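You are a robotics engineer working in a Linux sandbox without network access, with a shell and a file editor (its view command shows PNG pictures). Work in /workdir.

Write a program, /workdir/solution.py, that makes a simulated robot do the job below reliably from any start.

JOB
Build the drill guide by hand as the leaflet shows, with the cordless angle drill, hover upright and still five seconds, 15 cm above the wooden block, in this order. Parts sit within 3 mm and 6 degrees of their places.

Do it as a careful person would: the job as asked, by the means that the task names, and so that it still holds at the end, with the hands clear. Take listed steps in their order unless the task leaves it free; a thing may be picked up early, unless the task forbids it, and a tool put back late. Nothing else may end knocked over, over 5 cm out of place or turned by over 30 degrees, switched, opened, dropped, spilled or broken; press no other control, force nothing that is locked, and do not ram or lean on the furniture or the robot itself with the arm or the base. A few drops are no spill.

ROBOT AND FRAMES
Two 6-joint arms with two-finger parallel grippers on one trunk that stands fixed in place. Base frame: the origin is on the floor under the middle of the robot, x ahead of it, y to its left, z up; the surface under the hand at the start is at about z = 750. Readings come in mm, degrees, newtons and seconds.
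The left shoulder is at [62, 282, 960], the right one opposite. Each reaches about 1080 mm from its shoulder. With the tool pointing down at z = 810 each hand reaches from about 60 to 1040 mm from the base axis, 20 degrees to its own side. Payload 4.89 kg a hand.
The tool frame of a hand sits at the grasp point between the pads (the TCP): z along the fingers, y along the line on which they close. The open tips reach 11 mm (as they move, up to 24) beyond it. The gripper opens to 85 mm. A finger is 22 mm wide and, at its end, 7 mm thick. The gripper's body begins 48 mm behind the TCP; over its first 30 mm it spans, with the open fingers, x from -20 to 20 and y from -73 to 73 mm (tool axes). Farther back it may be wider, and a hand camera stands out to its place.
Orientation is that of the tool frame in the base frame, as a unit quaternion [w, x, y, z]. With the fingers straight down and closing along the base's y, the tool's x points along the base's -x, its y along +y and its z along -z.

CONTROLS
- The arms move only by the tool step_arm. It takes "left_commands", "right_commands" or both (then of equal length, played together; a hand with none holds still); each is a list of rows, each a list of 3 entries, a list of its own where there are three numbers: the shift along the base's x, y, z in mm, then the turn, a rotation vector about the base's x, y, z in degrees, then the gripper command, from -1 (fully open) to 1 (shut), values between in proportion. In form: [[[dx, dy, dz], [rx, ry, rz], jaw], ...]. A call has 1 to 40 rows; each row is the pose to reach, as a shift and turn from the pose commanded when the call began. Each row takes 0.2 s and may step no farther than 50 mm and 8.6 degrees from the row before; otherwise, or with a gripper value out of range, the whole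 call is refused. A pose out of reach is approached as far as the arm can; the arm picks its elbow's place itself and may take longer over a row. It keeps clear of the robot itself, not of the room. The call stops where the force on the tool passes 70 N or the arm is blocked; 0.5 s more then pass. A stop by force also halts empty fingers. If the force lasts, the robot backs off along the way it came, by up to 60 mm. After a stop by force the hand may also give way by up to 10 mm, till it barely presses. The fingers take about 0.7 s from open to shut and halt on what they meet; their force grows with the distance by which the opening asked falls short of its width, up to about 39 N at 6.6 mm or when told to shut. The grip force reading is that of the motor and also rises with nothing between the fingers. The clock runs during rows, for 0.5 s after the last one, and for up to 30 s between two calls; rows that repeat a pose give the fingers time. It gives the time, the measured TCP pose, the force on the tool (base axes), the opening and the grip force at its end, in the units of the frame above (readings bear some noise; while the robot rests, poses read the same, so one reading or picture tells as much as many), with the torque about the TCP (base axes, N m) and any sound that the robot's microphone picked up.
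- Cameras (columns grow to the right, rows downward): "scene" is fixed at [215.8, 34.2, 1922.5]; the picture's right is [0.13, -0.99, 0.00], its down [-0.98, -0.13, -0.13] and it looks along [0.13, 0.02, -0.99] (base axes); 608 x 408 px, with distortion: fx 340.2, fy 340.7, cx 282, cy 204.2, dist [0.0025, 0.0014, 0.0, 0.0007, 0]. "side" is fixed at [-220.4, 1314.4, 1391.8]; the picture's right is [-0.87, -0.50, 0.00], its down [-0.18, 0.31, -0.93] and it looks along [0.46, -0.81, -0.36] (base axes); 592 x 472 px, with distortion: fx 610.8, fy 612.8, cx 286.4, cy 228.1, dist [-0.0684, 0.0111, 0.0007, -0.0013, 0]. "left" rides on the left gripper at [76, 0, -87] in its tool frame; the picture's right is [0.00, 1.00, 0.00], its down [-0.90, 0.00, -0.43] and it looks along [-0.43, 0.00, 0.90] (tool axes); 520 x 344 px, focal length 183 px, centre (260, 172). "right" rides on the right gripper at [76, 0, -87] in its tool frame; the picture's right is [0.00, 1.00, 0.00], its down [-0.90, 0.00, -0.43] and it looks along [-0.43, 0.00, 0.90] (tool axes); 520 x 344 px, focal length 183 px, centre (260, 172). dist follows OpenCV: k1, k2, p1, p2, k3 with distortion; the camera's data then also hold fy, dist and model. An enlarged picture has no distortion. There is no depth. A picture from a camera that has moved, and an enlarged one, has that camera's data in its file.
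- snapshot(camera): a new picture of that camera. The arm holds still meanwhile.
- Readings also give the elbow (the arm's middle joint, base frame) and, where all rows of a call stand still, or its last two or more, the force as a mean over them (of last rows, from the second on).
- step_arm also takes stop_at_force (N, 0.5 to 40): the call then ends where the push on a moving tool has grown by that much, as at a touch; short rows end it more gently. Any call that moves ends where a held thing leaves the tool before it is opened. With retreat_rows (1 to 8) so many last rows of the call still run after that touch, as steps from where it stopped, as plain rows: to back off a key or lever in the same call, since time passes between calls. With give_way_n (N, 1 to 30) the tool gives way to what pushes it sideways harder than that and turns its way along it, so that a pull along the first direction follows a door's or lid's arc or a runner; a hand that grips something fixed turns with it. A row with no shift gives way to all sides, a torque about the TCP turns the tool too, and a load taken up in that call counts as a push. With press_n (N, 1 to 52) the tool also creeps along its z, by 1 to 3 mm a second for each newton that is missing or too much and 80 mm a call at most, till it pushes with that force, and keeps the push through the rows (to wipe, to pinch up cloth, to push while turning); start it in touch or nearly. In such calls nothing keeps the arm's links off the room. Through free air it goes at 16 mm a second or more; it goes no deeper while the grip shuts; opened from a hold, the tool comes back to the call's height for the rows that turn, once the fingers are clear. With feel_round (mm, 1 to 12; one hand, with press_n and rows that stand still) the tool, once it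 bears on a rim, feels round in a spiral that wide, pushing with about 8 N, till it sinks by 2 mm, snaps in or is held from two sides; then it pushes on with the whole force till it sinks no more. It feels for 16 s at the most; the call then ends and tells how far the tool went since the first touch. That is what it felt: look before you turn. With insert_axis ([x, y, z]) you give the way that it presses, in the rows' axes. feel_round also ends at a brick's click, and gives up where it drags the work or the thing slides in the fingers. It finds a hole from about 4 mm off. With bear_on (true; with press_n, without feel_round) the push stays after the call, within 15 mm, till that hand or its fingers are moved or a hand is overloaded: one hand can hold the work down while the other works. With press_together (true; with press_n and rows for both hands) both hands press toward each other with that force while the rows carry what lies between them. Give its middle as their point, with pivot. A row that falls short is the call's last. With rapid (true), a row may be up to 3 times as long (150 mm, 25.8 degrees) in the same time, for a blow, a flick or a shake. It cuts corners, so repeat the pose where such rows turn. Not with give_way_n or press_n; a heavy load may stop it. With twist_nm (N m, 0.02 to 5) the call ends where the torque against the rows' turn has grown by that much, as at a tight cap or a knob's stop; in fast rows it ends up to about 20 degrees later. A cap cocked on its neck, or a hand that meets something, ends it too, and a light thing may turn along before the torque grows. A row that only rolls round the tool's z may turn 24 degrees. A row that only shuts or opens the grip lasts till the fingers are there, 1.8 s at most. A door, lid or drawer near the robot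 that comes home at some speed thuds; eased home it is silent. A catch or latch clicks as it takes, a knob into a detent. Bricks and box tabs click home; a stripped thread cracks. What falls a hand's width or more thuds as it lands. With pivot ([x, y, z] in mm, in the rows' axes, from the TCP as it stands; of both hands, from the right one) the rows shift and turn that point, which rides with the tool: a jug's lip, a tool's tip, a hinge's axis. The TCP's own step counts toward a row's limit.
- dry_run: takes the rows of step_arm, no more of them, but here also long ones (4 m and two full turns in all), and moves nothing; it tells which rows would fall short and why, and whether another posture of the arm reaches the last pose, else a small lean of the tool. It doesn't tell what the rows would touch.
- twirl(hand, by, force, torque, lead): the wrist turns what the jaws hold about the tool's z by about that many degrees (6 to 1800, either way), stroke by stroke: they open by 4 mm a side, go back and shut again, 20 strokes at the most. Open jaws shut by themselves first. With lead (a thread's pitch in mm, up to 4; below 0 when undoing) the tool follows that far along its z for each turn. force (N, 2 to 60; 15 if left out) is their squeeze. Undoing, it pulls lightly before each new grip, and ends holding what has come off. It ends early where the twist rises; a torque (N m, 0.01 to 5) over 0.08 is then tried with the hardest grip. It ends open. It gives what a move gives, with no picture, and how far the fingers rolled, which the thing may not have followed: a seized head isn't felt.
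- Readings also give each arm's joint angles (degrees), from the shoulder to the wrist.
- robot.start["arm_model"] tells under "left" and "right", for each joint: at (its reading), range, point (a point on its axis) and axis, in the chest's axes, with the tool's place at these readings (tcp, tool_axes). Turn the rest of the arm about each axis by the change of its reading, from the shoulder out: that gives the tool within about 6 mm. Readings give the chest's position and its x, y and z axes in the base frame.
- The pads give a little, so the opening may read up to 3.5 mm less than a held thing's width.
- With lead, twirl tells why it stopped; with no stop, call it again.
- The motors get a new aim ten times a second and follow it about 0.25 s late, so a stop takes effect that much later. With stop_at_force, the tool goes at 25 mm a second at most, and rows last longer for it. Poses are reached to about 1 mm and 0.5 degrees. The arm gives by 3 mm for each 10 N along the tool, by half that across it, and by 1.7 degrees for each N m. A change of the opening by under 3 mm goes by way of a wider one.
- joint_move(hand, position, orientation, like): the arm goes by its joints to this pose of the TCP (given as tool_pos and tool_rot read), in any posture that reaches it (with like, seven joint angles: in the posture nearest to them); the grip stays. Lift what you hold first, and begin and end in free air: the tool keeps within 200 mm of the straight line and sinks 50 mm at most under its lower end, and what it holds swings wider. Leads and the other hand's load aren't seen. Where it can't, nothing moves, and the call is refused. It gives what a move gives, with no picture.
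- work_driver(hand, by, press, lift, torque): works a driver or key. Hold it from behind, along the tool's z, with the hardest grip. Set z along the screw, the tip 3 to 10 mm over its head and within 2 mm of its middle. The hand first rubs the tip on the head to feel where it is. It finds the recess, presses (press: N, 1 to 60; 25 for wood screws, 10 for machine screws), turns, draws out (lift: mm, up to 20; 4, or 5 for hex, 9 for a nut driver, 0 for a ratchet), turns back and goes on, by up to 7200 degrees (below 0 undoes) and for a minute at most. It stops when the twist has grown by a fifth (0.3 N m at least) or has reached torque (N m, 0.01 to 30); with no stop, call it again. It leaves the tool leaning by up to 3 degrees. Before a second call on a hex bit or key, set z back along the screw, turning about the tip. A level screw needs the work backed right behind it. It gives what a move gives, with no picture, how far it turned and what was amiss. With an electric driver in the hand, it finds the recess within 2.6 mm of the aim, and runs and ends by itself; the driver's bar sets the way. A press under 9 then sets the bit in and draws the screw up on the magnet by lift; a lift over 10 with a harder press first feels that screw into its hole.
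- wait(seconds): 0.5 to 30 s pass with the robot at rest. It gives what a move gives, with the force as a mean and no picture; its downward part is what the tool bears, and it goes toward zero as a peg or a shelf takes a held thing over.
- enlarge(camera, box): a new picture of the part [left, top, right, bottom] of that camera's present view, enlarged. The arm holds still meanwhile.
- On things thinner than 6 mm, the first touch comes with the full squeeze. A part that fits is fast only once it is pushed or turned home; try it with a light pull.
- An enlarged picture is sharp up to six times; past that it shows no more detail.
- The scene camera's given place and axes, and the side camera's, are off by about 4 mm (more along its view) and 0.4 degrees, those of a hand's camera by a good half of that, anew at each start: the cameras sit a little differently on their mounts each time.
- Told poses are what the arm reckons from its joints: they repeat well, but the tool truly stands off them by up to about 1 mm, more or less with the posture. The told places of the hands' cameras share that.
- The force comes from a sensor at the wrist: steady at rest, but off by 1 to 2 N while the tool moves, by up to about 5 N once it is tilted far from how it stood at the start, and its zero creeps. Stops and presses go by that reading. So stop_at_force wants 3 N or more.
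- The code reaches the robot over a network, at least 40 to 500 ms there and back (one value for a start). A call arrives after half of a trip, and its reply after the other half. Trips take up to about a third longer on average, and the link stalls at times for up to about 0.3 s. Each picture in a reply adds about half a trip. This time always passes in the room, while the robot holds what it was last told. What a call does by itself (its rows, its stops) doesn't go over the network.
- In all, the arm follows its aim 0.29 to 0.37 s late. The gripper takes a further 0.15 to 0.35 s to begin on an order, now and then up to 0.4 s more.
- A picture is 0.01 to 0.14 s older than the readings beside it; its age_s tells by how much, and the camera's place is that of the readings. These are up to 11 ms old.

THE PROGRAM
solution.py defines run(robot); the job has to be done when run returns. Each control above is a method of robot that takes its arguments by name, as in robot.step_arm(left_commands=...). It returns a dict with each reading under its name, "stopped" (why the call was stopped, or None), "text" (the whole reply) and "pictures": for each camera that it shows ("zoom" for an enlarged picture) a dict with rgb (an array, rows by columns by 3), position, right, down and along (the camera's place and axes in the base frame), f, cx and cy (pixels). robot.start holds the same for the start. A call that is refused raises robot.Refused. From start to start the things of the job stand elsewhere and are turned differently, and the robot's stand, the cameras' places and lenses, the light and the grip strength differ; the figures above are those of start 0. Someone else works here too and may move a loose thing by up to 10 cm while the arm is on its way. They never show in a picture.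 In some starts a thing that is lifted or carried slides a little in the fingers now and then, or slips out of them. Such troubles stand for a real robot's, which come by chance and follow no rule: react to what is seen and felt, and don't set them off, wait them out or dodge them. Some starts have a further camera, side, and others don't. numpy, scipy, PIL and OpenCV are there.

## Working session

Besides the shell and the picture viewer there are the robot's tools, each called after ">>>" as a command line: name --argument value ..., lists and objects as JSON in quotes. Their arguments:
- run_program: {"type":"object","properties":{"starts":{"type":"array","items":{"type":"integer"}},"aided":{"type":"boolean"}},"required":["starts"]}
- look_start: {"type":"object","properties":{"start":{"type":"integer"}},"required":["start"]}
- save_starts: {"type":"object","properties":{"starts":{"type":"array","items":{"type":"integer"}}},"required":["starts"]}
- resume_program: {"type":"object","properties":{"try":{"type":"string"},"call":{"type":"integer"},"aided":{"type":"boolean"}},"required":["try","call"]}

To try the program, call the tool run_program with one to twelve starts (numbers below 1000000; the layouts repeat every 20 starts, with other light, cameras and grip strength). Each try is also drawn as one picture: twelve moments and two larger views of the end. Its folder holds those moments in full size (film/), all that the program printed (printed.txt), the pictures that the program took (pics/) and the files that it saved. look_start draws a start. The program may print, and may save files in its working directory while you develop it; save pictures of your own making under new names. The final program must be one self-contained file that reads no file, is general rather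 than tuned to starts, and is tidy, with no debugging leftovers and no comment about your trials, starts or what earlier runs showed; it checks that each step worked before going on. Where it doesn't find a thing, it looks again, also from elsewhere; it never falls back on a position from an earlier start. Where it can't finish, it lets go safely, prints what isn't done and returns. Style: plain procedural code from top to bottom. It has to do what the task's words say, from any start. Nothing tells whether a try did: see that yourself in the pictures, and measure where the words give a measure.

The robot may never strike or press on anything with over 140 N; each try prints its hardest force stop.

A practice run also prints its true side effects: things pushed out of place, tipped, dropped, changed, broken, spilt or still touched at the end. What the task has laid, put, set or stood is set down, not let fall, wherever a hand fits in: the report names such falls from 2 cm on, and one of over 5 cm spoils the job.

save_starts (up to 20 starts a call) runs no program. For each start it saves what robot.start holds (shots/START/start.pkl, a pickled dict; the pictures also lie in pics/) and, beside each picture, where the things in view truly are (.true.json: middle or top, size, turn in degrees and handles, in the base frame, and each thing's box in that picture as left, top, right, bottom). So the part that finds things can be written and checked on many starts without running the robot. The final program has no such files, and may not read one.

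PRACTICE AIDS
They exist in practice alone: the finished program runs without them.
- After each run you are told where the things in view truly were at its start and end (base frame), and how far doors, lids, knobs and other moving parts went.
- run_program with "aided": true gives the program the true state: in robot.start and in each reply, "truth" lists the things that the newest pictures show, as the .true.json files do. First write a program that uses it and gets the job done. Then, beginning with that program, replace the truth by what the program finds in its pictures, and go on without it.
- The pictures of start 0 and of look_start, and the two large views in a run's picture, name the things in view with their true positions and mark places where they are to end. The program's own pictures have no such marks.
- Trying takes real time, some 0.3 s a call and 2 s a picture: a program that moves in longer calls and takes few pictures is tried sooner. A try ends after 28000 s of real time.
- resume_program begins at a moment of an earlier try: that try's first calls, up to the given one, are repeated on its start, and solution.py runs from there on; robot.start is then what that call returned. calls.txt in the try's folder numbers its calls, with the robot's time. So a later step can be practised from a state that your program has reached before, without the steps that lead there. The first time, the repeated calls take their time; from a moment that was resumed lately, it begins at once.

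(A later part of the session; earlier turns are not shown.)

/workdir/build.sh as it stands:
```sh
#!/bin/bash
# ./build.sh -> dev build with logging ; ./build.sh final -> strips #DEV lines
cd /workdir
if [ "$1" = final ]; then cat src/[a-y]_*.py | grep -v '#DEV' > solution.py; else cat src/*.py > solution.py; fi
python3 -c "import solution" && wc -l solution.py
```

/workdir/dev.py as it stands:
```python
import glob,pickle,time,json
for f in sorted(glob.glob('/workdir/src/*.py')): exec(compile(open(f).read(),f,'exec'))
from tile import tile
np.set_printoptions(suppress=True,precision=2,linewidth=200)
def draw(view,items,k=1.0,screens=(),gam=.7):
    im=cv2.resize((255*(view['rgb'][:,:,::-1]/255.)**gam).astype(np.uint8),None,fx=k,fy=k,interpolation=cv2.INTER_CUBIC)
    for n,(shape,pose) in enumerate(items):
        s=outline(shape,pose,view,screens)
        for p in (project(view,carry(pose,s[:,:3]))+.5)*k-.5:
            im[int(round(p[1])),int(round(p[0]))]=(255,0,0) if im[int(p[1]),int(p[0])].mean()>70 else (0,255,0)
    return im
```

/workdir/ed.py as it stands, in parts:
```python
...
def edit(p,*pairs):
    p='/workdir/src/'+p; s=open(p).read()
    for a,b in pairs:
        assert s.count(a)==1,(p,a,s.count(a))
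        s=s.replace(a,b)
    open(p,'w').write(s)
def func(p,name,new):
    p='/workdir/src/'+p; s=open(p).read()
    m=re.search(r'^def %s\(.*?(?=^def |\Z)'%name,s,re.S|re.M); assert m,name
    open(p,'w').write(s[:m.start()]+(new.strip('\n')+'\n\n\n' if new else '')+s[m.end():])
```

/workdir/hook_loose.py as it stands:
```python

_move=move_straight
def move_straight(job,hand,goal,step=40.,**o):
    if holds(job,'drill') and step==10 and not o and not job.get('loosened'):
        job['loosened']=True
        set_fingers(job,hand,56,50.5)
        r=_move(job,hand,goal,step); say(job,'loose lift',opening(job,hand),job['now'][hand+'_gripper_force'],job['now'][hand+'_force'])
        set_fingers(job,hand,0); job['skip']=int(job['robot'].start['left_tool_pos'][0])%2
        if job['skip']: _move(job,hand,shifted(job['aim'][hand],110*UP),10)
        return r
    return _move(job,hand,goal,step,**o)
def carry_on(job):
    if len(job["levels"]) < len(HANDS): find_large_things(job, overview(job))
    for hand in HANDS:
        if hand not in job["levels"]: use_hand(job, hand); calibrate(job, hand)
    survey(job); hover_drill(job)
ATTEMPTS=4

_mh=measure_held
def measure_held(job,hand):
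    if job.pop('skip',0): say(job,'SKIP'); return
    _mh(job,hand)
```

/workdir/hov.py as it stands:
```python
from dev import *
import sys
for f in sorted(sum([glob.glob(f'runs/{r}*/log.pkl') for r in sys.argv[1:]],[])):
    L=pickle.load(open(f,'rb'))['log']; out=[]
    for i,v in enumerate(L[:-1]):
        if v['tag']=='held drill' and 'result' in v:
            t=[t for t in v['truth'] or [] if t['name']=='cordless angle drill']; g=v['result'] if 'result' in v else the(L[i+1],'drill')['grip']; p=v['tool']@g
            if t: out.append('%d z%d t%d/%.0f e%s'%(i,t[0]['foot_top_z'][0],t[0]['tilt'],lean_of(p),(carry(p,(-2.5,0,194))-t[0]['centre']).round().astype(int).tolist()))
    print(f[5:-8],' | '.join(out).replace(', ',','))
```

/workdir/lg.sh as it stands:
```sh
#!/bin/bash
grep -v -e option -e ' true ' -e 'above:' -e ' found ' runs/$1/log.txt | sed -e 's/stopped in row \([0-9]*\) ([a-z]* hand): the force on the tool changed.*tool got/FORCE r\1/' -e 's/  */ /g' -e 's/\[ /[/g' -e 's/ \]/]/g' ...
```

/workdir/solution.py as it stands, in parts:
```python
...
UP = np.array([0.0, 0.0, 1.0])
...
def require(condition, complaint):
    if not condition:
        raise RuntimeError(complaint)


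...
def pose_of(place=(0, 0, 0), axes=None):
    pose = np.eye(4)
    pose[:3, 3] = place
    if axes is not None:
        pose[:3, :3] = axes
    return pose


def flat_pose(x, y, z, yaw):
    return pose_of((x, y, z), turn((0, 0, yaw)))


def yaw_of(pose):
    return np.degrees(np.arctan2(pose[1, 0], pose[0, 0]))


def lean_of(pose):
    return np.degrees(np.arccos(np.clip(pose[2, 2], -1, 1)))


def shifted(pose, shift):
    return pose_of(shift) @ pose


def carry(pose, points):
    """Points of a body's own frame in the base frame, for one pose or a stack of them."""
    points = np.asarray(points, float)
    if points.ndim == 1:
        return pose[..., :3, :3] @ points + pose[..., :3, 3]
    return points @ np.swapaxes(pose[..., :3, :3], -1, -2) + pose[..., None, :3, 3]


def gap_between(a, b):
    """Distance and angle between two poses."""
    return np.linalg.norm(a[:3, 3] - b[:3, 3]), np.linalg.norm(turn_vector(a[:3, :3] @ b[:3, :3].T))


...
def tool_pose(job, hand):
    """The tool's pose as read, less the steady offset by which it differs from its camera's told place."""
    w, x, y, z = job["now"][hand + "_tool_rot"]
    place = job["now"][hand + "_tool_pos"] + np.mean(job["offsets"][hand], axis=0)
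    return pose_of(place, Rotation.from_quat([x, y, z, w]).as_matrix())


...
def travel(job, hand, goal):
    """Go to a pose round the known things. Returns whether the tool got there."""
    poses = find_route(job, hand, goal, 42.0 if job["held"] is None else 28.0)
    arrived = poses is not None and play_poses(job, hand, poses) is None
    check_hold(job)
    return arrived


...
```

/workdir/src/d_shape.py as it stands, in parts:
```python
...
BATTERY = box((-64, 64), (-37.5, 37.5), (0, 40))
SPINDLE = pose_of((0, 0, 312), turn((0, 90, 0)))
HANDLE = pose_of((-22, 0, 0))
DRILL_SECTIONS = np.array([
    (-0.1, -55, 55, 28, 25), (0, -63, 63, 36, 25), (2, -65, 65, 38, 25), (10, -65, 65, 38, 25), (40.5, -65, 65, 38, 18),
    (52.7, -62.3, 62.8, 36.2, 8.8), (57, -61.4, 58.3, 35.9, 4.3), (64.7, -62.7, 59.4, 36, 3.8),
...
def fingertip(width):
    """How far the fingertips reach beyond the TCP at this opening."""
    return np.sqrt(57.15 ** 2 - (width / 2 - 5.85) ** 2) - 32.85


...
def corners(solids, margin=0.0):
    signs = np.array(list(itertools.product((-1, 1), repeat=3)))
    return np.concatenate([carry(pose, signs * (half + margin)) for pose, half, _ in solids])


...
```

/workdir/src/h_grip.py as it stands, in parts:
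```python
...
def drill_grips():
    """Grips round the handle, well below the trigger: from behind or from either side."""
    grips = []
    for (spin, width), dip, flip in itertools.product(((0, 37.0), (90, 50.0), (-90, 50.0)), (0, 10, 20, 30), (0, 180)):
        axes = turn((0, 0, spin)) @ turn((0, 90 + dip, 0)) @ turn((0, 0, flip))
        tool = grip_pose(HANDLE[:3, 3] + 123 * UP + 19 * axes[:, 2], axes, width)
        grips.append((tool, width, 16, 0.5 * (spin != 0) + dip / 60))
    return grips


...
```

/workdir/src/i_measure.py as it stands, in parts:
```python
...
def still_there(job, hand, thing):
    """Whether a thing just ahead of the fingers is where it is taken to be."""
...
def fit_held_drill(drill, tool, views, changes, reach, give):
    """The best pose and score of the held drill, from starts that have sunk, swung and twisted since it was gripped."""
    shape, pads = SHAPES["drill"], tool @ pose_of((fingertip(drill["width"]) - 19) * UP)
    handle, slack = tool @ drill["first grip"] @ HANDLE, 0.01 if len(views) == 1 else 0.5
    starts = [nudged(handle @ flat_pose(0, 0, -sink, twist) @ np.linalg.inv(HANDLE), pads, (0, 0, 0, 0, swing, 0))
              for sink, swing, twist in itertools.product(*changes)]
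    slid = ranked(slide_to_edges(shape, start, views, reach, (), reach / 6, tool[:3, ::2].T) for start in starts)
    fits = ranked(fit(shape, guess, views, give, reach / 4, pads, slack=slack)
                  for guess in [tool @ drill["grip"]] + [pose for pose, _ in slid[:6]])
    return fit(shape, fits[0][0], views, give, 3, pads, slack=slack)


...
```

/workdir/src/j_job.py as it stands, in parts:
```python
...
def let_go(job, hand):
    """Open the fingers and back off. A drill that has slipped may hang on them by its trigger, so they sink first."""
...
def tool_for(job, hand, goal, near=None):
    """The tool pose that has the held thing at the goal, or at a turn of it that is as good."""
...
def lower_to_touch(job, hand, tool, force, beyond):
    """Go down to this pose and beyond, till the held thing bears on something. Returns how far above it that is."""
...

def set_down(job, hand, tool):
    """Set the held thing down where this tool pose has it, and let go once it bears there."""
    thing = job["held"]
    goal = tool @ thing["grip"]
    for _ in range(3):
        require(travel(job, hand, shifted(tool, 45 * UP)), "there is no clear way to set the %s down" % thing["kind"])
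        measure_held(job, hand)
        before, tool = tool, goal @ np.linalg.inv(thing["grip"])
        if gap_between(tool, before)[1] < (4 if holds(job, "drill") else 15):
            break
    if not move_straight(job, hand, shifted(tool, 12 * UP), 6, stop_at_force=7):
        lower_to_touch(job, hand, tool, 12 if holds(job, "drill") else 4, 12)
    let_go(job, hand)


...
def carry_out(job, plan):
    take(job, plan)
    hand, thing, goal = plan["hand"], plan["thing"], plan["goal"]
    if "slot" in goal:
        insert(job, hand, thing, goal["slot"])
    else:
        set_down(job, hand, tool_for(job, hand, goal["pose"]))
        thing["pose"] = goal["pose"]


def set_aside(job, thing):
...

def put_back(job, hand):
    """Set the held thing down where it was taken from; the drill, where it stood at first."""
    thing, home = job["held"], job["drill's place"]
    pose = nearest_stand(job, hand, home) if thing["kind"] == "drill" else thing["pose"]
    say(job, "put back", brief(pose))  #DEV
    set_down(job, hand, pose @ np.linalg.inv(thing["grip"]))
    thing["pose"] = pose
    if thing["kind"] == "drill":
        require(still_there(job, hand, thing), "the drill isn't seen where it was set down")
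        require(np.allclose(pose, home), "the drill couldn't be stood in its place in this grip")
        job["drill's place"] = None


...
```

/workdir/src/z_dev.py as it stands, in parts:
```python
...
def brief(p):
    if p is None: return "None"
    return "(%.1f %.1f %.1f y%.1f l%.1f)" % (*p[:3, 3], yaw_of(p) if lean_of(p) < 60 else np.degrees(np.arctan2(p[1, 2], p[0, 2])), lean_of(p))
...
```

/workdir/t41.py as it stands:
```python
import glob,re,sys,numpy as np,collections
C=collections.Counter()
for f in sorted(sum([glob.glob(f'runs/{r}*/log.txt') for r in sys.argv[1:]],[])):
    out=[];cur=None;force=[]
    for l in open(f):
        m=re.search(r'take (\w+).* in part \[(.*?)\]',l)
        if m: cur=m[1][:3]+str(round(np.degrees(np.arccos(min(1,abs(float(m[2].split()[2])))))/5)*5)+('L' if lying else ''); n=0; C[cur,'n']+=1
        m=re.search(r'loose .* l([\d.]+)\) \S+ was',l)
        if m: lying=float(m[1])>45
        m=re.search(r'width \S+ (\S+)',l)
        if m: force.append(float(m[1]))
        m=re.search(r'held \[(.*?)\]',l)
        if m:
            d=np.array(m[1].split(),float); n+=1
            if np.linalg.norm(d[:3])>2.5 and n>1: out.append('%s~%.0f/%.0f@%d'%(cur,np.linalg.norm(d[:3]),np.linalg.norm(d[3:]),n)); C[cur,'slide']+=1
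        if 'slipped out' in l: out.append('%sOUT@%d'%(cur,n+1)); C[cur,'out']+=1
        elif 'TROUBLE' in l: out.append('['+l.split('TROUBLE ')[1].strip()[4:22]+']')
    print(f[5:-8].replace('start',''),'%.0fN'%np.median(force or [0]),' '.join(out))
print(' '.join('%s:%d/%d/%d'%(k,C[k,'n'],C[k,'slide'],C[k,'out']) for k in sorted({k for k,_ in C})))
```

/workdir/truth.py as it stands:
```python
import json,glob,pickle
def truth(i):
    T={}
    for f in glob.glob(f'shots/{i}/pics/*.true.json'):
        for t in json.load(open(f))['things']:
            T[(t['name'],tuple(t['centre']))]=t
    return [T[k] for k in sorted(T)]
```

```bash
cd /workdir && for f in runs/01[0-8]*/log.txt; do grep -H "take drill" $f | sed -e 's/runs.//; s/.log.txt:.*take drill//; s/ z \[[^]]*\]//; s/ gap 16//; s/ to (.*//; s/  */ /g; s/-0\. /0. /g; s/\[ /[/; s/ \]/]/'; done | awk '{k=$2" "$5" "$6" "$7" "$9; n[k]++; s[k]=s[k]" "substr($1,2,2)"_"substr($1,10)} END{for(k in n) print n[k],k,s[k]}'; python3 kin.py plain 14v | grep -e "drill" | cut -c1-170; python3 t41.py 018 2>&1 | tail -14 | cut -c1-200
```

```text
16 right [0. 0.87 -0.5] 50.0  10_11 10_4 11_13 11_43 11_48 11_58 11_59 13_55 13_66 13_68 13_71 13_73 18_78 18_80 18_91 18_91
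28 left [0. 0.87 -0.5] 50.0  10_4 10_42 10_6 11_47 11_49 11_52 11_54 11_55 11_56 11_57 13_54 13_57 13_60 13_61 13_64 13_64 13_70 18_114 18_116 18_60 18_64 18_64 18_65 18_66 18_74 18_80 18_82 18_86
  274 #1    option drill [679.06 -40.27 762.  ] left 0.7 6.25
  274 #1    option drill [679.06 -40.27 762.  ] right 1.7 2.69
  289 #1 loose drill (679.1 -40.3 762.0 y-65.0 l0.0) 1 was (679.1 -40.3 762.0 y-65.0 l0.0)
  289 #1    option drill [679.06 -40.27 762.  ] right 0.0 2.69
  289 #1    option drill [679.06 -40.27 762.  ] left 1.7 6.25
  289 #1 take drill right z [ 0.78  0.37 -0.5 ] in part [ 0.    0.87 -0.5 ] w 50.0 gap 16 cost 2.69 to (506.0 158.0 1001.0 y-65.0 l0.0)
018_114 26N gol0OUT@3 dri60~4/0@3
018_116 32N gol0OUT@2
018_60 38N pos60L~4/5@3 pos15OUT@2 dri60~4/1@3
018_64 27N [fingers missed the] gol0OUT@2 gol0OUT@3 dri60~5/2@5
018_65 25N 
018_66 34N pos45L~4/5@3 dri60~3/0@3
018_74 32N 
018_78 42N [board wasn't found] pos15OUT@2 bar0~3/0@3
018_80 24N pos60LOUT@2 pos60LOUT@2 pos60LOUT@3 pos15OUT@3 pos60LOUT@2
018_82 31N 
018_86 34N 
018_91 26N pos15OUT@2 pos15~14/1@2 gol75LOUT@3 dri60~3/1@3 dri60~7/3@6
bar0:9/1/0 bar10:3/0/0 bla0:12/0/0 bla15:1/0/0 dri60:15/6/0 gol0:17/0/4 gol15:7/0/0 gol30:2/0/0 gol60L:1/0/0 gol75L:2/0/1 gol85:1/0/0 pos0:13/0/0 pos15:9/1/4 pos30:1/0/0 pos45L:3/1/0 pos60L:6/1/4 pos7
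```

```bash
cd /workdir && ./build.sh && cat hook_loose.py >> solution.py
```

```text
1981 solution.py
```

>>> run_program --starts '[47,116,78,64]' --aided true

```text
start 47: the program ran to its end; ended at 397 s after 168 calls; force stops 0; side effects: none; picture: runs/026_start47/film.png
truly, at the start (base frame, mm): guide post middle [569.0, -184.0, 799.0], turned -144.0 degrees; guide post middle [498.0, -71.0, 799.0], turned 80.0 degrees; guide bar middle [337.0, -13.0, 784.0], turned 119.0 degrees; gold drill bushing middle [534.0, -16.0, 779.0], turned -21.0 degrees; black drill bushing middle [527.0, 110.0, 779.0], turned 16.0 degrees; gold drill bushing middle [669.0, -93.0, 779.0], turned 54.0 degrees; cordless angle drill middle [728.0, 12.0, 956.0], turned -65.0 degrees; wooden block middle [556.0, 208.0, 806.0], turned 90.0 degrees; gold drill bit middle [755.0, -45.0, 1074.0], turned -35.0 degrees; drill chuck middle [737.0, -6.0, 1074.0], turned to -0.0 degrees (shut 0.0, open 360.0); drill direction switch middle [725.0, 20.0, 974.0], slid to -0.0 (shut -5.0, open 5.0); drill trigger middle [730.0, 8.0, 941.0], slid to -0.0 (shut 0.0, open 7.0); bar clamp middle [424.0, 305.0, 681.0], turned 152.0 degrees; plywood sheet middle [582.0, -9.0, 756.0], turned 90.0 degrees; guide parts board middle [385.0, -60.0, 781.0], turned -90.0 degrees; two amp-hour battery pack middle [729.0, 10.0, 798.0], turned -65.0 degrees
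truly, at the end (base frame, mm): guide post middle [569.0, -184.0, 799.0], turned -144.0 degrees; guide post middle [498.0, -71.0, 799.0], turned 80.0 degrees; guide bar middle [335.0, -12.0, 784.0], turned 118.0 degrees; gold drill bushing middle [534.0, -16.0, 779.0], turned -21.0 degrees; black drill bushing middle [527.0, 110.0, 779.0], turned 16.0 degrees; gold drill bushing middle [681.0, -124.0, 771.0], turned 31.0 degrees; cordless angle drill middle [620.0, -21.0, 956.0], turned -63.0 degrees; wooden block middle [557.0, 208.0, 806.0], turned 90.0 degrees; drill guide leaflet middle [559.0, 580.0, 883.0], turned -85.0 degrees
truly, parts that move: drill chuck turns from 0 (shut) to 360 (open) degrees: -0 at the start, -0 to -0 on the way, -0 at the end; drill direction switch slides from -5 (shut) to 5 (open) mm: -0 at the start, -0 to -0 on the way, 0 at the end; drill trigger slides from 0 (shut) to 7 (open) mm: -0 at the start, -0 to 0.2 on the way, -0 at the end; sliding clamp jaw slides from 0 (shut) to 135 (open) mm: 41.7 at the start, 41.7 to 41.7 on the way, 41.7 at the end; clamp pump lever turns from 0 (shut) to 19 (open) degrees: -0 at the start, -0 to -0 on the way, -0 at the end
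Trouble: the drill has slipped, and needs a new grip
Trouble: the drill couldn't be stood in its place in this grip
Trouble: no hand can get at the drill
Trouble: no hand can get at the drill
Trouble: no hand can get at the drill
Trouble: no hand can get at the drill
Not done: fit the post, fit the post, fit the bar, fit the black bushing, fit the gold bushing, fit the gold bushing, hover the drill, put the drill back

start 116: the program ran to its end; ended at 343 s after 176 calls; force stops 0; side effects: none; picture: runs/026_start116/film.png
truly, at the start (base frame, mm): guide post middle [548.0, -105.0, 799.0], turned 8.0 degrees; guide post middle [402.0, 43.0, 799.0], turned -157.0 degrees; guide bar middle [300.0, -110.0, 785.0], turned -90.0 degrees; gold drill bushing middle [591.0, -74.0, 779.0], turned 146.0 degrees; black drill bushing middle [421.0, -48.0, 779.0], turned 98.0 degrees; gold drill bushing middle [509.0, -104.0, 779.0], turned 76.0 degrees; cordless angle drill middle [678.0, -38.0, 956.0], turned -65.0 degrees; wooden block middle [506.0, 158.0, 806.0], turned 90.0 degrees; gold drill bit middle [705.0, -95.0, 1074.0], turned -36.0 degrees; drill chuck middle [687.0, -56.0, 1074.0], turned to -0.0 degrees (shut 0.0, open 360.0); drill direction switch middle [675.0, -30.0, 974.0], slid to -0.0 (shut -5.0, open 5.0); drill trigger middle [680.0, -42.0, 941.0], slid to -0.0 (shut 0.0, open 7.0); bar clamp middle [374.0, 255.0, 681.0], turned 152.0 degrees; guide parts board middle [335.0, -110.0, 781.0], turned -90.0 degrees; plywood sheet middle [532.0, -59.0, 756.0], turned 90.0 degrees
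truly, at the end (base frame, mm): guide post middle [548.0, -105.0, 799.0], turned 8.0 degrees; guide post middle [402.0, 43.0, 799.0], turned -157.0 degrees; guide bar middle [300.0, -110.0, 785.0], turned -90.0 degrees; gold drill bushing middle [591.0, -74.0, 779.0], turned 146.0 degrees; black drill bushing middle [421.0, -48.0, 779.0], turned 98.0 degrees; gold drill bushing middle [509.0, -104.0, 779.0], turned 76.0 degrees; cordless angle drill middle [681.0, -37.0, 956.0], turned -65.0 degrees; wooden block middle [506.0, 158.0, 806.0], turned 90.0 degrees; drill guide leaflet middle [531.0, 558.0, 883.0], turned -96.0 degrees
truly, parts that move: drill chuck turns from 0 (shut) to 360 (open) degrees: -0 at the start, -0 to -0 on the way, -0 at the end; drill direction switch slides from -5 (shut) to 5 (open) mm: -0 at the start, -0 to -0 on the way, 0 at the end; drill trigger slides from 0 (shut) to 7 (open) mm: -0 at the start, -0 to 0.3 on the way, -0 at the end; sliding clamp jaw slides from 0 (shut) to 135 (open) mm: 41.7 at the start, 41.7 to 41.7 on the way, 41.7 at the end
Trouble: the drill has slipped, and needs a new grip
Trouble: the drill couldn't be stood in its place in this grip
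Not done: fit the post, fit the post, fit the bar, fit the black bushing, fit the gold bushing, fit the gold bushing

start 78: the program ran to its end; ended at 351 s after 142 calls; force stops 0; side effects: none; picture: runs/026_start78/film.png
truly, at the start (base frame, mm): guide post middle [618.0, -103.0, 799.0], turned -169.0 degrees; guide post middle [524.0, -83.0, 799.0], turned 115.0 degrees; guide bar middle [285.0, 54.0, 779.0], turned -92.0 degrees; gold drill bushing middle [377.0, -195.0, 779.0], turned 93.0 degrees; black drill bushing middle [442.0, -182.0, 779.0], turned 27.0 degrees; gold drill bushing middle [361.0, 80.0, 779.0], turned 17.0 degrees; cordless angle drill middle [678.0, 12.0, 956.0], turned -65.0 degrees; wooden block middle [569.0, 150.0, 806.0], turned 91.0 degrees; gold drill bit middle [705.0, -45.0, 1074.0], turned -36.0 degrees; drill chuck middle [687.0, -6.0, 1074.0], turned to -0.0 degrees (shut 0.0, open 360.0); drill direction switch middle [675.0, 20.0, 974.0], slid to -0.0 (shut -5.0, open 5.0); drill trigger middle [680.0, 8.0, 941.0], slid to -0.0 (shut 0.0, open 7.0); two amp-hour battery pack middle [679.0, 10.0, 798.0], turned -65.0 degrees; plywood sheet middle [532.0, -9.0, 756.0], turned 90.0 degrees; bar clamp middle [374.0, 305.0, 681.0], turned 152.0 degrees
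truly, at the end (base frame, mm): guide post middle [618.0, -103.0, 799.0], turned -169.0 degrees; guide post middle [524.0, -83.0, 799.0], turned 115.0 degrees; guide bar middle [285.0, 54.0, 779.0], turned -92.0 degrees; gold drill bushing middle [377.0, -195.0, 779.0], turned 93.0 degrees; black drill bushing middle [442.0, -182.0, 779.0], turned 28.0 degrees; gold drill bushing middle [361.0, 80.0, 779.0], turned 18.0 degrees; cordless angle drill middle [680.0, 13.0, 956.0], turned -66.0 degrees; wooden block middle [569.0, 150.0, 806.0], turned 91.0 degrees; drill guide leaflet middle [527.0, 578.0, 883.0], turned -93.0 degrees
truly, parts that move: drill chuck turns from 0 (shut) to 360 (open) degrees: -0 at the start, -0 to -0 on the way, 0 at the end; drill direction switch slides from -5 (shut) to 5 (open) mm: -0 at the start, -0 to -0 on the way, 0 at the end; drill trigger slides from 0 (shut) to 7 (open) mm: -0 at the start, -0 to 0.4 on the way, -0 at the end
Trouble: the drill has slipped, and needs a new grip
Trouble: the drill couldn't be stood in its place in this grip
Not done: fit the post, fit the post, fit the bar, fit the black bushing, fit the gold bushing, fit the gold bushing

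start 64: the program ran to its end; ended at 327 s after 142 calls; force stops 0; side effects: none; picture: runs/026_start64/film.png
truly, at the start (base frame, mm): guide post middle [505.0, -46.0, 799.0], turned 167.0 degrees; guide post middle [451.0, 7.0, 799.0], turned 46.0 degrees; guide bar middle [337.0, -92.0, 784.0], turned -113.0 degrees; gold drill bushing middle [720.0, 25.0, 779.0], turned -84.0 degrees; black drill bushing middle [579.0, 5.0, 779.0], turned 64.0 degrees; gold drill bushing middle [501.0, -156.0, 779.0], turned -178.0 degrees; cordless angle drill middle [728.0, -88.0, 956.0], turned -65.0 degrees; wooden block middle [556.0, 108.0, 806.0], turned 90.0 degrees; gold drill bit middle [755.0, -145.0, 1074.0], turned -36.0 degrees; drill chuck middle [737.0, -106.0, 1074.0], turned to -0.0 degrees (shut 0.0, open 360.0); drill direction switch middle [725.0, -80.0, 974.0], slid to -0.0 (shut -5.0, open 5.0); drill guide leaflet middle [608.0, 437.0, 883.0], turned -90.0 degrees; bar clamp middle [424.0, 205.0, 681.0], turned 152.0 degrees; masking tape strip middle [802.0, 309.0, 750.0], turned 170.0 degrees; guide parts board middle [385.0, -160.0, 781.0], turned -90.0 degrees; masking tape strip middle [812.0, 407.0, 750.0], turned 172.0 degrees
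truly, at the end (base frame, mm): guide post middle [505.0, -46.0, 799.0], turned 167.0 degrees; guide post middle [451.0, 7.0, 799.0], turned 46.0 degrees; guide bar middle [337.0, -92.0, 784.0], turned -113.0 degrees; gold drill bushing middle [720.0, 25.0, 779.0], turned -84.0 degrees; black drill bushing middle [579.0, 5.0, 779.0], turned 64.0 degrees; gold drill bushing middle [501.0, -156.0, 779.0], turned -178.0 degrees; cordless angle drill middle [730.0, -87.0, 956.0], turned -65.0 degrees; wooden block middle [556.0, 108.0, 806.0], turned 90.0 degrees
truly, parts that move: drill chuck turns from 0 (shut) to 360 (open) degrees: -0 at the start, -0 to -0 on the way, -0 at the end; drill direction switch slides from -5 (shut) to 5 (open) mm: -0 at the start, -0 to -0 on the way, 0 at the end; drill trigger slides from 0 (shut) to 7 (open) mm: -0 at the start, -0 to 0.1 on the way, -0 at the end; sliding clamp jaw slides from 0 (shut) to 135 (open) mm: 41.7 at the start, 41.7 to 41.7 on the way, 41.7 at the end
Trouble: the drill has slipped, and needs a new grip
Trouble: the drill couldn't be stood in its place in this grip
Not done: fit the post, fit the post, fit the bar, fit the black bushing, fit the gold bushing, fit the gold bushing
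```

```bash
cd /workdir && for s in 47 116; do ./lg.sh 026_start$s | grep -v -e spot -e "cal " | cut -c1-150 | head -34; echo; done; python3 hov.py 026 | cut -c1-400
```

```text
 162 #35 loose drill (728.0 10.8 762.5 y-65.1 l0.0) 0.65 was (727.4 11.0 762.5 y-65.1 l0.0)
 162 #35 take drill right z [0.79 0.36 -0.5] in part [0. 0.87 -0.5] w 50.0 gap 16 cost 3.69 to (556.1 211.0 1000.6 y-65.1 l0.0)
 169 #37 pre drill 0.66 0.66 RSS 254
 178 #37 width 50.8 43.7 [1.1, -3.3, 3.7]
 178 #38 held [0.1 -0.7 0. -0. 0.4 -0.2] 0.59
 184 #38 loose lift 50.8 1.9 [1.3, 0.5, -14.5]
 187 #39 held [39.2 -2.6 1.4 1.6 8.8 -0.8] 0.31
 200 #41 watched [39.9 -4.4 -27.5 -6.8 17.7 -5.9] 0.45
 200 #41 TROUBLE the drill has slipped, and needs a new grip
 206 #41 put back (620.0 -20.0 762.5 y-65.1 l0.0)
 209 #42 held [-0.7 -1.6 -7.4 1.7 2.2 -0.] 0.39
 223 #44 watched [-1.1 -2.9 -0.5 -0.8 0.1 -0.9] 0.52
 232 #44 stop: stopped in row 9 (right hand): the arm was blocked (forearm on something outside); the commanded pose is now the measured one [22.9 0.5
 232 #44 down: miss [0.5 0.39 10.85] [2.2, 0.9, -13.9] before -13.0
 241 #46 pre drill 0.65 0.65
 241 #46 TROUBLE the drill couldn't be stood in its place in this grip
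 287 #62 loose drill (620.1 -23.0 762.4 y-62.4 l0.0) 0.53 was (619.4 -21.9 762.5 y-62.7 l0.0)
 287 #62 TROUBLE no hand can get at the drill
 335 #78 loose drill (620.1 -22.5 762.4 y-62.8 l0.0) 0.56 was (619.7 -22.1 762.5 y-62.6 l0.0)
 335 #78 TROUBLE no hand can get at the drill
 387 #94 loose drill (620.1 -22.6 762.5 y-62.7 l0.0) 0.57 was (620.2 -22.1 762.5 y-62.8 l0.0)
 387 #94 TROUBLE no hand can get at the drill
 390 #94 TROUBLE no hand can get at the drill

 155 #53 loose drill (678.7 -39.9 762.2 y-65.5 l0.0) 0.6 was (678.9 -40.2 762.2 y-65.3 l0.0)
 155 #53 take drill right z [0.79 0.36 -0.5] in part [0. 0.87 -0.5] w 50.0 gap 16 cost 3.11 to (508.1 159.1 1000.4 y-65.3 l0.0)
 163 #55 pre drill 0.7 0.7 RSS 268
 170 #55 width 50.7 32.0 [-2.3, -2.7, 0.2]
 170 #56 held [1.3 1. -0.9 -0.7 -0.9 0.2] 0.58
 175 #56 loose lift 51.2 2.2 [-1.8, -1.8, -15.4]
 181 #56 SKIP
 185 #57 held [21.1 -1.1 37.7 0.6 -6.9 -0.4] 0.24
 208 #59 watched [48.2 0. -21.2 -9.7 18.5 -5.2] 0.26
 208 #59 hover 1 (468.5 141.3 970.8 y-54.9 l18.5) [-1.4, -1.9, -15.7] 51.5
 208 #59 TROUBLE the drill has slipped, and needs a new grip
 208 #59 put back (700.0 -60.0 762.2 y-65.5 l0.0)
 216 #60 held [-25.7 -0.9 55.7 9.9 -24.6 5.4] 0.23
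 228 #62 watched [-6.5 -2.5 -5.4 2.3 0.6 -1.8] 0.41
 237 #62 stop: FORCE r9 [12.3 0.2] [-2.4, -1.6, -13.4]
 237 #62 down: miss [-0.57 -0.05 0.28] [-2.4, -1.6, -13.4] before -15.0
 245 #64 pre drill 0.57 0.62
 245 #64 TROUBLE the drill couldn't be stood in its place in this grip
 290 #96 loose drill (702.1 -68.2 762.2 y-65.7 l0.0) 0.61 was (702.1 -69.9 762.2 y-65.6 l0.0)
 290 #96 take drill right z [0.79 0.36 -0.5] in part [0. 0.87 -0.5] w 50.0 gap 16 cost 4.51 to (507.2 158.6 1001.2 y-65.6 l0.0)
 297 #98 pre drill 0.66 0.66
 304 #98 width 50.7 31.3 [-2.5, -1.4, 0.0]
 304 #99 held [1.2 0.7 -0.9 -0.6 -0.9 0.2] 0.55
 307 #100 held [0. -0. 0.2 -0.2 0.1 -0.1] 0.48
 312 #101 held [-0.3 -0.1 0.9 1. 1. 0.2] 0.51
 312 #101 hover 1 (507.9 158.6 1000.6 y-66.3 l1.3) [-1.4, -1.5, -15.9] 50.7
 320 #102 held [0. 0. -0. 0.3 0.1 0.2] 0.48
 320 #102 hover 1.3 (508.3 158.6 1000.6 y-66.6 l1.3) [-1.0, -1.4, -15.7] 50.7
 320 #102 put back (678.7 -39.9 762.2 y-65.5 l0.0)
 326 #103 held [3.6 0.4 0.3 -1.9 -0.9 -0.6] 0.53
 331 #103 stop: FORCE r9 [11.6 0.4] [-2.1, -2.0, -12.2]
 331 #103 down: miss [-0.5 -0.15 -0.44] [-2.1, -2.0, -12.2] before -15.5
 337 #105 pre drill 0.73 0.73

026_start116 56 z818 t0/1 e[-4,-2,-1] | 57 z1019 t19/18 e[-1,-2,-9] | 60 z869 t5/2 e[-2,3,-2] | 99 z819 t0/1 e[-5,-2,0] | 100 z862 t0/1 e[-3,-3,0] | 101 z1056 t1/1 e[-1,0,-1] | 102 z1056 t1/1 e[0,1,-1] | 103 z860 t0/1 e[-4,-2,-1]
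026_start47 38 z818 t0/0 e[0,0,0] | 39 z824 t18/18 e[-1,2,0] | 42 z863 t1/1 e[-1,2,1]
026_start64 38 z818 t0/0 e[0,1,0] | 39 z822 t18/18 e[-1,3,-1] | 42 z859 t5/5 e[0,1,3] | 65 z819 t0/0 e[0,0,0] | 66 z863 t0/0 e[-4,-2,0] | 67 z1052 t1/1 e[-1,0,0] | 68 z1057 t0/1 e[-3,-1,0] | 69 z1057 t0/0 e[0,1,0] | 70 z863 t1/1 e[-3,-2,0]
026_start78 38 z818 t0/0 e[-3,-1,-1] | 39 z1021 t20/19 e[2,-1,2] | 42 z858 t5/5 e[1,-1,2] | 65 z819 t0/1 e[-4,-2,0] | 66 z862 t0/0 e[-2,-1,-1] | 67 z1058 t0/0 e[-3,-1,-1] | 68 z1058 t0/0 e[-3,-1,-1] | 69 z863 t0/0 e[-4,-2,0]
```

```bash
cd /workdir && cp -r src src_026 && python3 - <<'E'
from ed import *
func('h_grip.py','nearest_stand','')
func('j_job.py','set_down','''def touch_down(job, hand, tool, force):
    if not move_straight(job, hand, shifted(tool, 12 * UP), 6, stop_at_force=7):
        lower_to_touch(job, hand, tool, force, 12)


def set_down(job, hand, goal):
    """Set the held part down at the goal, and let go once it bears there."""
    thing = job["held"]
    for _ in range(3):
        tool = goal @ np.linalg.inv(thing["grip"])
        require(travel(job, hand, shifted(tool, 45 * UP)), "there is no clear way to set the %s down" % thing["kind"])
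        measure_held(job, hand)
        if gap_between(tool @ thing["grip"], goal)[1] < 15:
            break
    touch_down(job, hand, goal @ np.linalg.inv(thing["grip"]), 4)
    let_go(job, hand)
    thing["pose"] = goal


def landing_pose(drill, goal):
    """The tool pose that lands the drill's foot on the goal, with the hand no more level than when it gripped."""
    tool = goal @ np.linalg.inv(drill["first grip"])
    sole = carry(tool @ drill["grip"], corners([BATTERY])[::2])
    return shifted(tool, goal[:3, 3] - np.r_[sole[:, :2].mean(0), sole[:, 2].min()])


def stand_drill(job, hand, goal):
    """Set the drill down at the goal. If it has swung in the fingers, it lands on an edge and is drawn upright."""
    drill = job["held"]
    require(travel(job, hand, shifted(landing_pose(drill, goal), 50 * UP)), "the drill didn't get to its place")
    measure_held(job, hand)
    touch_down(job, hand, landing_pose(drill, goal), 12)
    for push in (20, 30, 40):
        measure_held(job, hand)
        tool = tool_pose(job, hand)
        leaning, pads = tool @ drill["grip"], carry(tool, (fingertip(drill["width"]) - HANDLE_DEPTH) * UP)
        upright = flat_pose(*leaning[:2, 3], job["sheet"], yaw_of(leaning))
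        say(job, "landed", brief(leaning), job["now"][hand + "_force"])  #DEV
        if lean_of(leaning) < 4:
            break
        over_foot = shifted(job["aim"][hand], carry(upright @ np.linalg.inv(leaning), pads) - pads)
        move_straight(job, hand, job["aim"][hand], press_n=push, insert_axis=[0, 0, -1])
        say(job, "pressed", (tool_pose(job, hand) - tool)[:3, 3], job["now"][hand + "_force"])  #DEV
        move_straight(job, hand, over_foot, 3, press_n=push, insert_axis=[0, 0, -1])
        say(job, "drawn", (tool_pose(job, hand) - tool)[:3, 3], job["now"][hand + "_force"], job["now"]["text"][-300:])  #DEV
        drill["grip"] = np.linalg.inv(tool_pose(job, hand)) @ upright
    let_go(job, hand)
    drill["pose"] = upright
    require(still_there(job, hand, drill), "the drill isn't seen where it was set down")
''')
edit('j_job.py',('''    else:
        set_down(job, hand, tool_for(job, hand, goal["pose"]))
        thing["pose"] = goal["pose"]
''','''    elif thing["kind"] == "drill":
        stand_drill(job, hand, goal["pose"])
    else:
        set_down(job, hand, tool_for(job, hand, goal["pose"]) @ thing["grip"])
        thing["pose"] = goal["pose"]
'''))
func('j_job.py','put_back','''def put_back(job, hand):
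    """Set the held thing down where it was taken from; the drill, where it stood at first."""
    thing = job["held"]
    if thing["kind"] == "drill":
        stand_drill(job, hand, job["drill's place"])
        distance, angle = gap_between(thing["pose"], job["drill's place"])
        require(distance < 20 and angle < 12, "the drill stands off its place")
        job["drill's place"] = None
    else:
        set_down(job, hand, thing["pose"])
''')
edit('d_shape.py',('''HANDLE = pose_of((-22, 0, 0))
''','''HANDLE = pose_of((-22, 0, 0))
HANDLE_DEPTH = 19.0  # how far the fingertips reach past the handle's middle
'''))
edit('h_grip.py',('123 * UP + 19 * axes','123 * UP + HANDLE_DEPTH * axes'))
edit('i_measure.py',('(fingertip(drill["width"]) - 19)','(fingertip(drill["width"]) - HANDLE_DEPTH)'))
E
./build.sh && cat hook_loose.py >> solution.py
```

```text
2001 solution.py
```

>>> run_program --starts '[47,116,65]' --aided true

```text
start 47: the program ran to its end; ended at 401 s after 155 calls; force stops 0; side effects: none; picture: runs/027_start47/film.png
truly, at the start (base frame, mm): guide post middle [569.0, -184.0, 799.0], turned -144.0 degrees; guide post middle [498.0, -71.0, 799.0], turned 80.0 degrees; guide bar middle [337.0, -13.0, 784.0], turned 119.0 degrees; gold drill bushing middle [534.0, -16.0, 779.0], turned -21.0 degrees; black drill bushing middle [527.0, 110.0, 779.0], turned 16.0 degrees; gold drill bushing middle [669.0, -93.0, 779.0], turned 54.0 degrees; cordless angle drill middle [728.0, 12.0, 956.0], turned -65.0 degrees; wooden block middle [556.0, 208.0, 806.0], turned 90.0 degrees; gold drill bit middle [755.0, -45.0, 1074.0], turned -35.0 degrees; drill chuck middle [737.0, -6.0, 1074.0], turned to -0.0 degrees (shut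 0.0, open 360.0); drill direction switch middle [725.0, 20.0, 974.0], slid to -0.0 (shut -5.0, open 5.0); drill trigger middle [730.0, 8.0, 941.0], slid to -0.0 (shut 0.0, open 7.0); bar clamp middle [424.0, 305.0, 681.0], turned 152.0 degrees; plywood sheet middle [582.0, -9.0, 756.0], turned 90.0 degrees; guide parts board middle [385.0, -60.0, 781.0], turned -90.0 degrees; two amp-hour battery pack middle [729.0, 10.0, 798.0], turned -65.0 degrees
truly, at the end (base frame, mm): guide post middle [569.0, -184.0, 799.0], turned -144.0 degrees; guide post middle [498.0, -71.0, 799.0], turned 80.0 degrees; guide bar middle [337.0, -13.0, 784.0], turned 119.0 degrees; gold drill bushing middle [534.0, -16.0, 779.0], turned -21.0 degrees; black drill bushing middle [527.0, 110.0, 779.0], turned 16.0 degrees; gold drill bushing middle [669.0, -93.0, 779.0], turned 54.0 degrees; cordless angle drill middle [727.0, 8.0, 956.0], turned -52.0 degrees; wooden block middle [556.0, 207.0, 806.0], turned 90.0 degrees; drill guide leaflet middle [559.0, 580.0, 883.0], turned -85.0 degrees
truly, parts that move: drill chuck turns from 0 (shut) to 360 (open) degrees: -0 at the start, -0 to -0 on the way, 0 at the end; drill direction switch slides from -5 (shut) to 5 (open) mm: -0 at the start, -0 to -0 on the way, 0 at the end; drill trigger slides from 0 (shut) to 7 (open) mm: -0 at the start, -0 to 0.2 on the way, -0 at the end; sliding clamp jaw slides from 0 (shut) to 135 (open) mm: 41.7 at the start, 41.7 to 41.7 on the way, 41.7 at the end; clamp pump lever turns from 0 (shut) to 19 (open) degrees: -0 at the start, -0 to -0 on the way, -0 at the end
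Trouble: the drill has slipped, and needs a new grip
Not done: fit the post, fit the post, fit the bar, fit the black bushing, fit the gold bushing, fit the gold bushing

start 116: the program ran to its end; ended at 396 s after 193 calls; force stops 0; side effects: none; picture: runs/027_start116/film.png
truly, at the start (base frame, mm): guide post middle [548.0, -105.0, 799.0], turned 8.0 degrees; guide post middle [402.0, 43.0, 799.0], turned -157.0 degrees; guide bar middle [300.0, -110.0, 785.0], turned -90.0 degrees; gold drill bushing middle [591.0, -74.0, 779.0], turned 146.0 degrees; black drill bushing middle [421.0, -48.0, 779.0], turned 98.0 degrees; gold drill bushing middle [509.0, -104.0, 779.0], turned 76.0 degrees; cordless angle drill middle [678.0, -38.0, 956.0], turned -65.0 degrees; wooden block middle [506.0, 158.0, 806.0], turned 90.0 degrees; gold drill bit middle [705.0, -95.0, 1074.0], turned -36.0 degrees; drill chuck middle [687.0, -56.0, 1074.0], turned to -0.0 degrees (shut 0.0, open 360.0); drill direction switch middle [675.0, -30.0, 974.0], slid to -0.0 (shut -5.0, open 5.0); drill trigger middle [680.0, -42.0, 941.0], slid to -0.0 (shut 0.0, open 7.0); bar clamp middle [374.0, 255.0, 681.0], turned 152.0 degrees; guide parts board middle [335.0, -110.0, 781.0], turned -90.0 degrees; plywood sheet middle [532.0, -59.0, 756.0], turned 90.0 degrees
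truly, at the end (base frame, mm): guide post middle [548.0, -105.0, 799.0], turned 8.0 degrees; guide post middle [402.0, 43.0, 799.0], turned -157.0 degrees; guide bar middle [300.0, -110.0, 785.0], turned -90.0 degrees; gold drill bushing middle [591.0, -74.0, 779.0], turned 146.0 degrees; black drill bushing middle [421.0, -48.0, 779.0], turned 98.0 degrees; gold drill bushing middle [509.0, -104.0, 779.0], turned 76.0 degrees; cordless angle drill middle [677.0, -42.0, 956.0], turned -53.0 degrees; wooden block middle [507.0, 158.0, 806.0], turned 90.0 degrees; drill guide leaflet middle [531.0, 558.0, 883.0], turned -96.0 degrees
truly, parts that move: drill chuck turns from 0 (shut) to 360 (open) degrees: -0 at the start, -0 to -0 on the way, 0 at the end; drill direction switch slides from -5 (shut) to 5 (open) mm: -0 at the start, -0 to -0 on the way, -0 at the end; drill trigger slides from 0 (shut) to 7 (open) mm: -0 at the start, -0 to 0.3 on the way, -0 at the end; sliding clamp jaw slides from 0 (shut) to 135 (open) mm: 41.7 at the start, 41.7 to 41.7 on the way, 41.7 at the end
Trouble: the drill has slipped, and needs a new grip
Not done: fit the post, fit the post, fit the bar, fit the black bushing, fit the gold bushing, fit the gold bushing

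start 65: the program ran to its end; ended at 393 s after 159 calls; force stops 0; side effects: none; picture: runs/027_start65/film.png
truly, at the start (base frame, mm): guide post middle [660.0, 98.0, 799.0], turned -29.0 degrees; guide post middle [628.0, -69.0, 799.0], turned 177.0 degrees; guide bar middle [374.0, 22.0, 776.0], turned -142.0 degrees; gold drill bushing middle [711.0, -9.0, 779.0], turned 172.0 degrees; black drill bushing middle [721.0, 85.0, 779.0], turned -109.0 degrees; gold drill bushing middle [739.0, -62.0, 779.0], turned 90.0 degrees; cordless angle drill middle [806.0, -153.0, 956.0], turned -110.0 degrees; wooden block middle [823.0, 107.0, 806.0], turned 45.0 degrees; gold drill bit middle [785.0, -212.0, 1074.0], turned -80.0 degrees; drill chuck middle [800.0, -172.0, 1074.0], turned to -0.0 degrees (shut 0.0, open 360.0); drill direction switch middle [809.0, -145.0, 974.0], slid to -0.0 (shut -5.0, open 5.0); drill trigger middle [805.0, -157.0, 941.0], slid to -0.0 (shut 0.0, open 7.0); guide parts board middle [513.0, 39.0, 781.0], turned -135.0 degrees
truly, at the end (base frame, mm): guide post middle [660.0, 98.0, 799.0], turned -29.0 degrees; guide post middle [628.0, -69.0, 799.0], turned 177.0 degrees; guide bar middle [375.0, 22.0, 772.0], turned -141.0 degrees; gold drill bushing middle [711.0, -9.0, 779.0], turned 172.0 degrees; black drill bushing middle [721.0, 85.0, 779.0], turned -109.0 degrees; gold drill bushing middle [739.0, -62.0, 779.0], turned 90.0 degrees; cordless angle drill middle [803.0, -156.0, 956.0], turned -95.0 degrees; wooden block middle [823.0, 107.0, 806.0], turned 45.0 degrees
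truly, parts that move: drill chuck turns from 0 (shut) to 360 (open) degrees: -0 at the start, -0 to -0 on the way, -0 at the end; drill direction switch slides from -5 (shut) to 5 (open) mm: -0 at the start, -0 to -0 on the way, 0 at the end; drill trigger slides from 0 (shut) to 7 (open) mm: -0 at the start, -0 to 0.5 on the way, -0 at the end; sliding clamp jaw slides from 0 (shut) to 135 (open) mm: 41.7 at the start, 41.7 to 41.7 on the way, 41.7 at the end; clamp release button slides from 0 (shut) to 5 (open) mm: -0 at the start, -0 to -0 on the way, -0 at the end; clamp pump lever turns from 0 (shut) to 19 (open) degrees: -0 at the start, -0 to -0 on the way, -0 at the end
Trouble: the drill has slipped, and needs a new grip
Not done: fit the post, fit the post, fit the bar, fit the black bushing, fit the gold bushing, fit the gold bushing
```

```bash
cd /workdir && for s in 47 116 65; do ./lg.sh 027_start$s | grep -v -e spot -e "cal " -e "^right" -e "^left" -e "^chest" | cut -c1-130 | sed -n '6,26p'; echo; done; python3 hov.py 027 | cut -c1-400
```

```text
 182 #38 loose lift 50.8 2.3 [1.3, 0.5, -14.6]
 184 #39 held [38.6 -2.5 5.8 2.4 6.4 -0.2] 0.31
 197 #41 watched [39.9 -1.8 -24.1 -7.5 16.3 -5.9] 0.45
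 197 #41 TROUBLE the drill has slipped, and needs a new grip
 205 #42 held [1.4 2.2 31.4 8. -10.1 5.3] 0.29
 223 #44 watched [-3.1 -7.3 2.3 -0.2 -0.5 -1.8] 0.53
 231 #44 stop: FORCE r9 [12. 0.3] [1.7, 0.5, -11.8]
 231 #44 down: miss [0.05 0.04 0.] [1.7, 0.5, -11.8] before -13.7
 231 #45 held [2.4 -0.7 -4.3 0.4 1.6 0.6] 0.63
 245 #47 watched [3.2 -0.1 -1.2 0.5 0.7 0.3] 0.55
 245 #47 landed (725.9 9.1 772.7 y-54.5 l17.4) [0.2, 0.1, -13.6]
 249 #47 pressed [0. -0.9 0.] [3.1, -1.5, -1.6]
 254 #47 drawn [-35.7 -27.4 -5.] [2.2, 4.8, 3.2] ht_gripper_force: 38.5
 254 #48 held [1.6 -0.7 -6.8 1. 3.3 -0.1] 0.69
 269 #50 watched [0.5 0.8 -4.7 0.3 2.7 -0.3] 0.5
 269 #50 landed (720.9 6.9 764.3 y-54.3 l2.9) [1.0, 2.6, 4.6]
 283 #52 pre drill 0.69 0.69
 337 #68 loose drill (726.6 5.9 762.5 y-52.5 l0.0) 0.64 was (726.9 5.8 762.5 y-52.3 l0.0)
 337 #68 take drill right z [0.69 0.53 -0.5] in part [0. 0.87 -0.5] w 50.0 gap 16 cost 3.44 to (555.7 210.2 1001.5 y-52.3 l0.0)
 344 #70 pre drill 0.68 0.68
 354 #70 width 51.2 42.9 [0.8, -2.4, 0.8]

 172 #56 loose lift 51.2 2.4 [-2.1, -1.4, -15.2]
 179 #56 SKIP
 182 #57 held [39.3 -1.7 5.1 1.8 7. -0.2] 0.28
 205 #59 watched [39. -11.1 -20.1 -4.2 17.1 -6.4] 0.39
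 205 #59 hover 1 (478.2 133.4 978.2 y-57.8 l17.5) [-1.7, -1.4, -15.5] 51.2
 205 #59 TROUBLE the drill has slipped, and needs a new grip
 213 #60 held [-1.1 -0.5 -4.2 -2.1 1.4 -1.1] 0.65
 226 #62 watched [-2.8 1. -3.3 -3.5 1.1 -1.5] 0.58
 234 #62 stop: FORCE r9 [12. 0.3] [-1.0, -0.8, -14.7]
 234 #62 down: miss [0.18 -0.17 -0.04] [-1.0, -0.8, -14.7] before -15.8
 234 #63 held [2.5 0.8 -3.8 -0.1 1.9 0.9] 0.66
 247 #65 watched [3.1 1.4 0.8 -0.2 0.2 0.5] 0.57
 247 #65 landed (677.6 -38.9 772.0 y-54.0 l17.8) [-2.1, -1.5, -16.3]
 250 #65 pressed [0.2 -1.5 -0.7] [0.7, -3.4, -4.0]
 256 #65 drawn [-38. -28.6 -5.5] [-2.6, -0.1, 3.1] .1
 256 #66 held [1.2 -1. -4.2 0.6 1.9 0.1] 0.68
 273 #68 watched [1.9 -1. -2. 0.2 1.5 -0.5] 0.57
 273 #68 landed (675.2 -41.7 761.4 y-53.9 l1.7) [-3.3, -1.2, 3.4]
 285 #70 pre drill 0.74 0.74
 340 #104 loose drill (678.1 -43.4 762.3 y-52.9 l0.0) 0.57 was (678.9 -44.3 762.3 y-52.6 l0.0)
 340 #104 take drill right z [0.69 0.52 -0.5] in part [0. 0.87 -0.5] w 50.0 gap 16 cost 4.12 to (506.7 159.2 1001.3 y-52.6 l0.0)

 164 #38 loose lift 51.1 1.8 [0.8, -3.6, -15.3]
 170 #38 SKIP
 175 #39 held [40.8 -0.4 -16.1 0.1 15.3 -0.6] 0.34
 193 #41 watched [40.7 -3.8 -28. -7. 17.3 -3.9] 0.57
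 193 #41 hover 1 (779.4 118.6 981.3 y-101.4 l17.5) [0.4, -3.6, -14.6] 49.7
 193 #41 TROUBLE the drill has slipped, and needs a new grip
 201 #42 held [0.2 0.5 2.7 1. 1.3 0.2] 0.58
 214 #44 watched [1.7 2.1 7.4 0.6 0.3 0.5] 0.6
 223 #44 stop: FORCE r11 [8.2 0.7] [1.5, -2.8, -10.3]
 223 #44 down: miss [-0.52 0.93 -3.86] [1.5, -2.8, -10.3] before -14.7
 223 #45 held [-1.7 -1.4 -3.8 0.7 1.6 -0.3] 0.69
 236 #47 watched [0.2 0.7 -0.2 -0.6 0.4 0.2] 0.62
 236 #47 landed (804.3 -155.3 772.3 y-102.6 l18.8) [0.7, -3.0, -10.5]
 240 #47 pressed [-0.1 1.5 -1.] [1.3, 0.3, -1.9]
 246 #47 drawn [-48.3 13. -6.4] [4.0, -7.7, 5.0] ht_gripper_force: 0.0
 246 #48 held [-0.7 -3.5 -0.9 -0.6 0.4 -1.2] 0.71
 263 #50 watched [1.4 -2.9 -0.5 -2.6 -0.1 -2.1] 0.62
 263 #50 landed (801.6 -156.6 760.7 y-99.1 l0.3) [1.0, -5.9, 5.1]
 277 #52 pre drill 0.81 0.81
 327 #68 loose drill (801.4 -159.3 762.3 y-98.4 l0.0) 0.6 was (800.2 -158.1 762.3 y-97.8 l0.0)
 327 #68 take drill left z [0.86 -0.13 -0.5] in part [0. 0.87 -0.5] w 50.0 gap 16 cost 2.76 to (822.8 106.8 1001.3 y-97.8 l0.0)

027_start116 56 z818 t0/1 e[-4,-2,0] | 57 z1022 t18/17 e[0,-2,-2] | 60 z870 t18/18 e[0,2,2] | 63 z817 t19/18 e[-1,1,-1] | 66 z819 t2/2 e[-1,2,-1] | 107 z818 t0/1 e[-4,-4,0] | 108 z863 t0/1 e[-3,-4,0] | 109 z1057 t1/1 e[-1,1,0] | 110 z1056 t1/1 e[0,1,0] | 111 z869 t0/0 e[-1,0,1] | 112 z819 t0/1 e[-4,-3,0]
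027_start47 38 z818 t0/0 e[0,1,0] | 39 z824 t16/16 e[-2,3,-1] | 42 z867 t17/17 e[0,2,1] | 45 z817 t17/17 e[0,2,-2] | 48 z819 t3/3 e[1,1,1] | 71 z818 t0/0 e[0,2,0] | 72 z862 t0/0 e[0,0,0] | 73 z1057 t0/0 e[-2,-1,0] | 74 z1057 t0/0 e[-1,0,0] | 75 z869 t0/0 e[0,1,1] | 76 z819 t0/0 e[1,1,0]
027_start65 38 z818 t0/1 e[1,0,0] | 39 z1024 t18/18 e[-2,-1,0] | 42 z864 t19/18 e[-1,1,-2] | 45 z817 t19/18 e[0,0,-2] | 48 z819 t1/1 e[-2,0,-1] | 71 z818 t0/1 e[-4,0,0] | 72 z862 t0/1 e[-4,-1,1] | 73 z1054 t1/2 e[1,0,0] | 74 z1057 t1/0 e[2,1,1] | 75 z1057 t1/0 e[2,0,0] | 76 z869 t0/1 e[-5,0,1] | 77 z820 t1/1 e[2,0,0]
```

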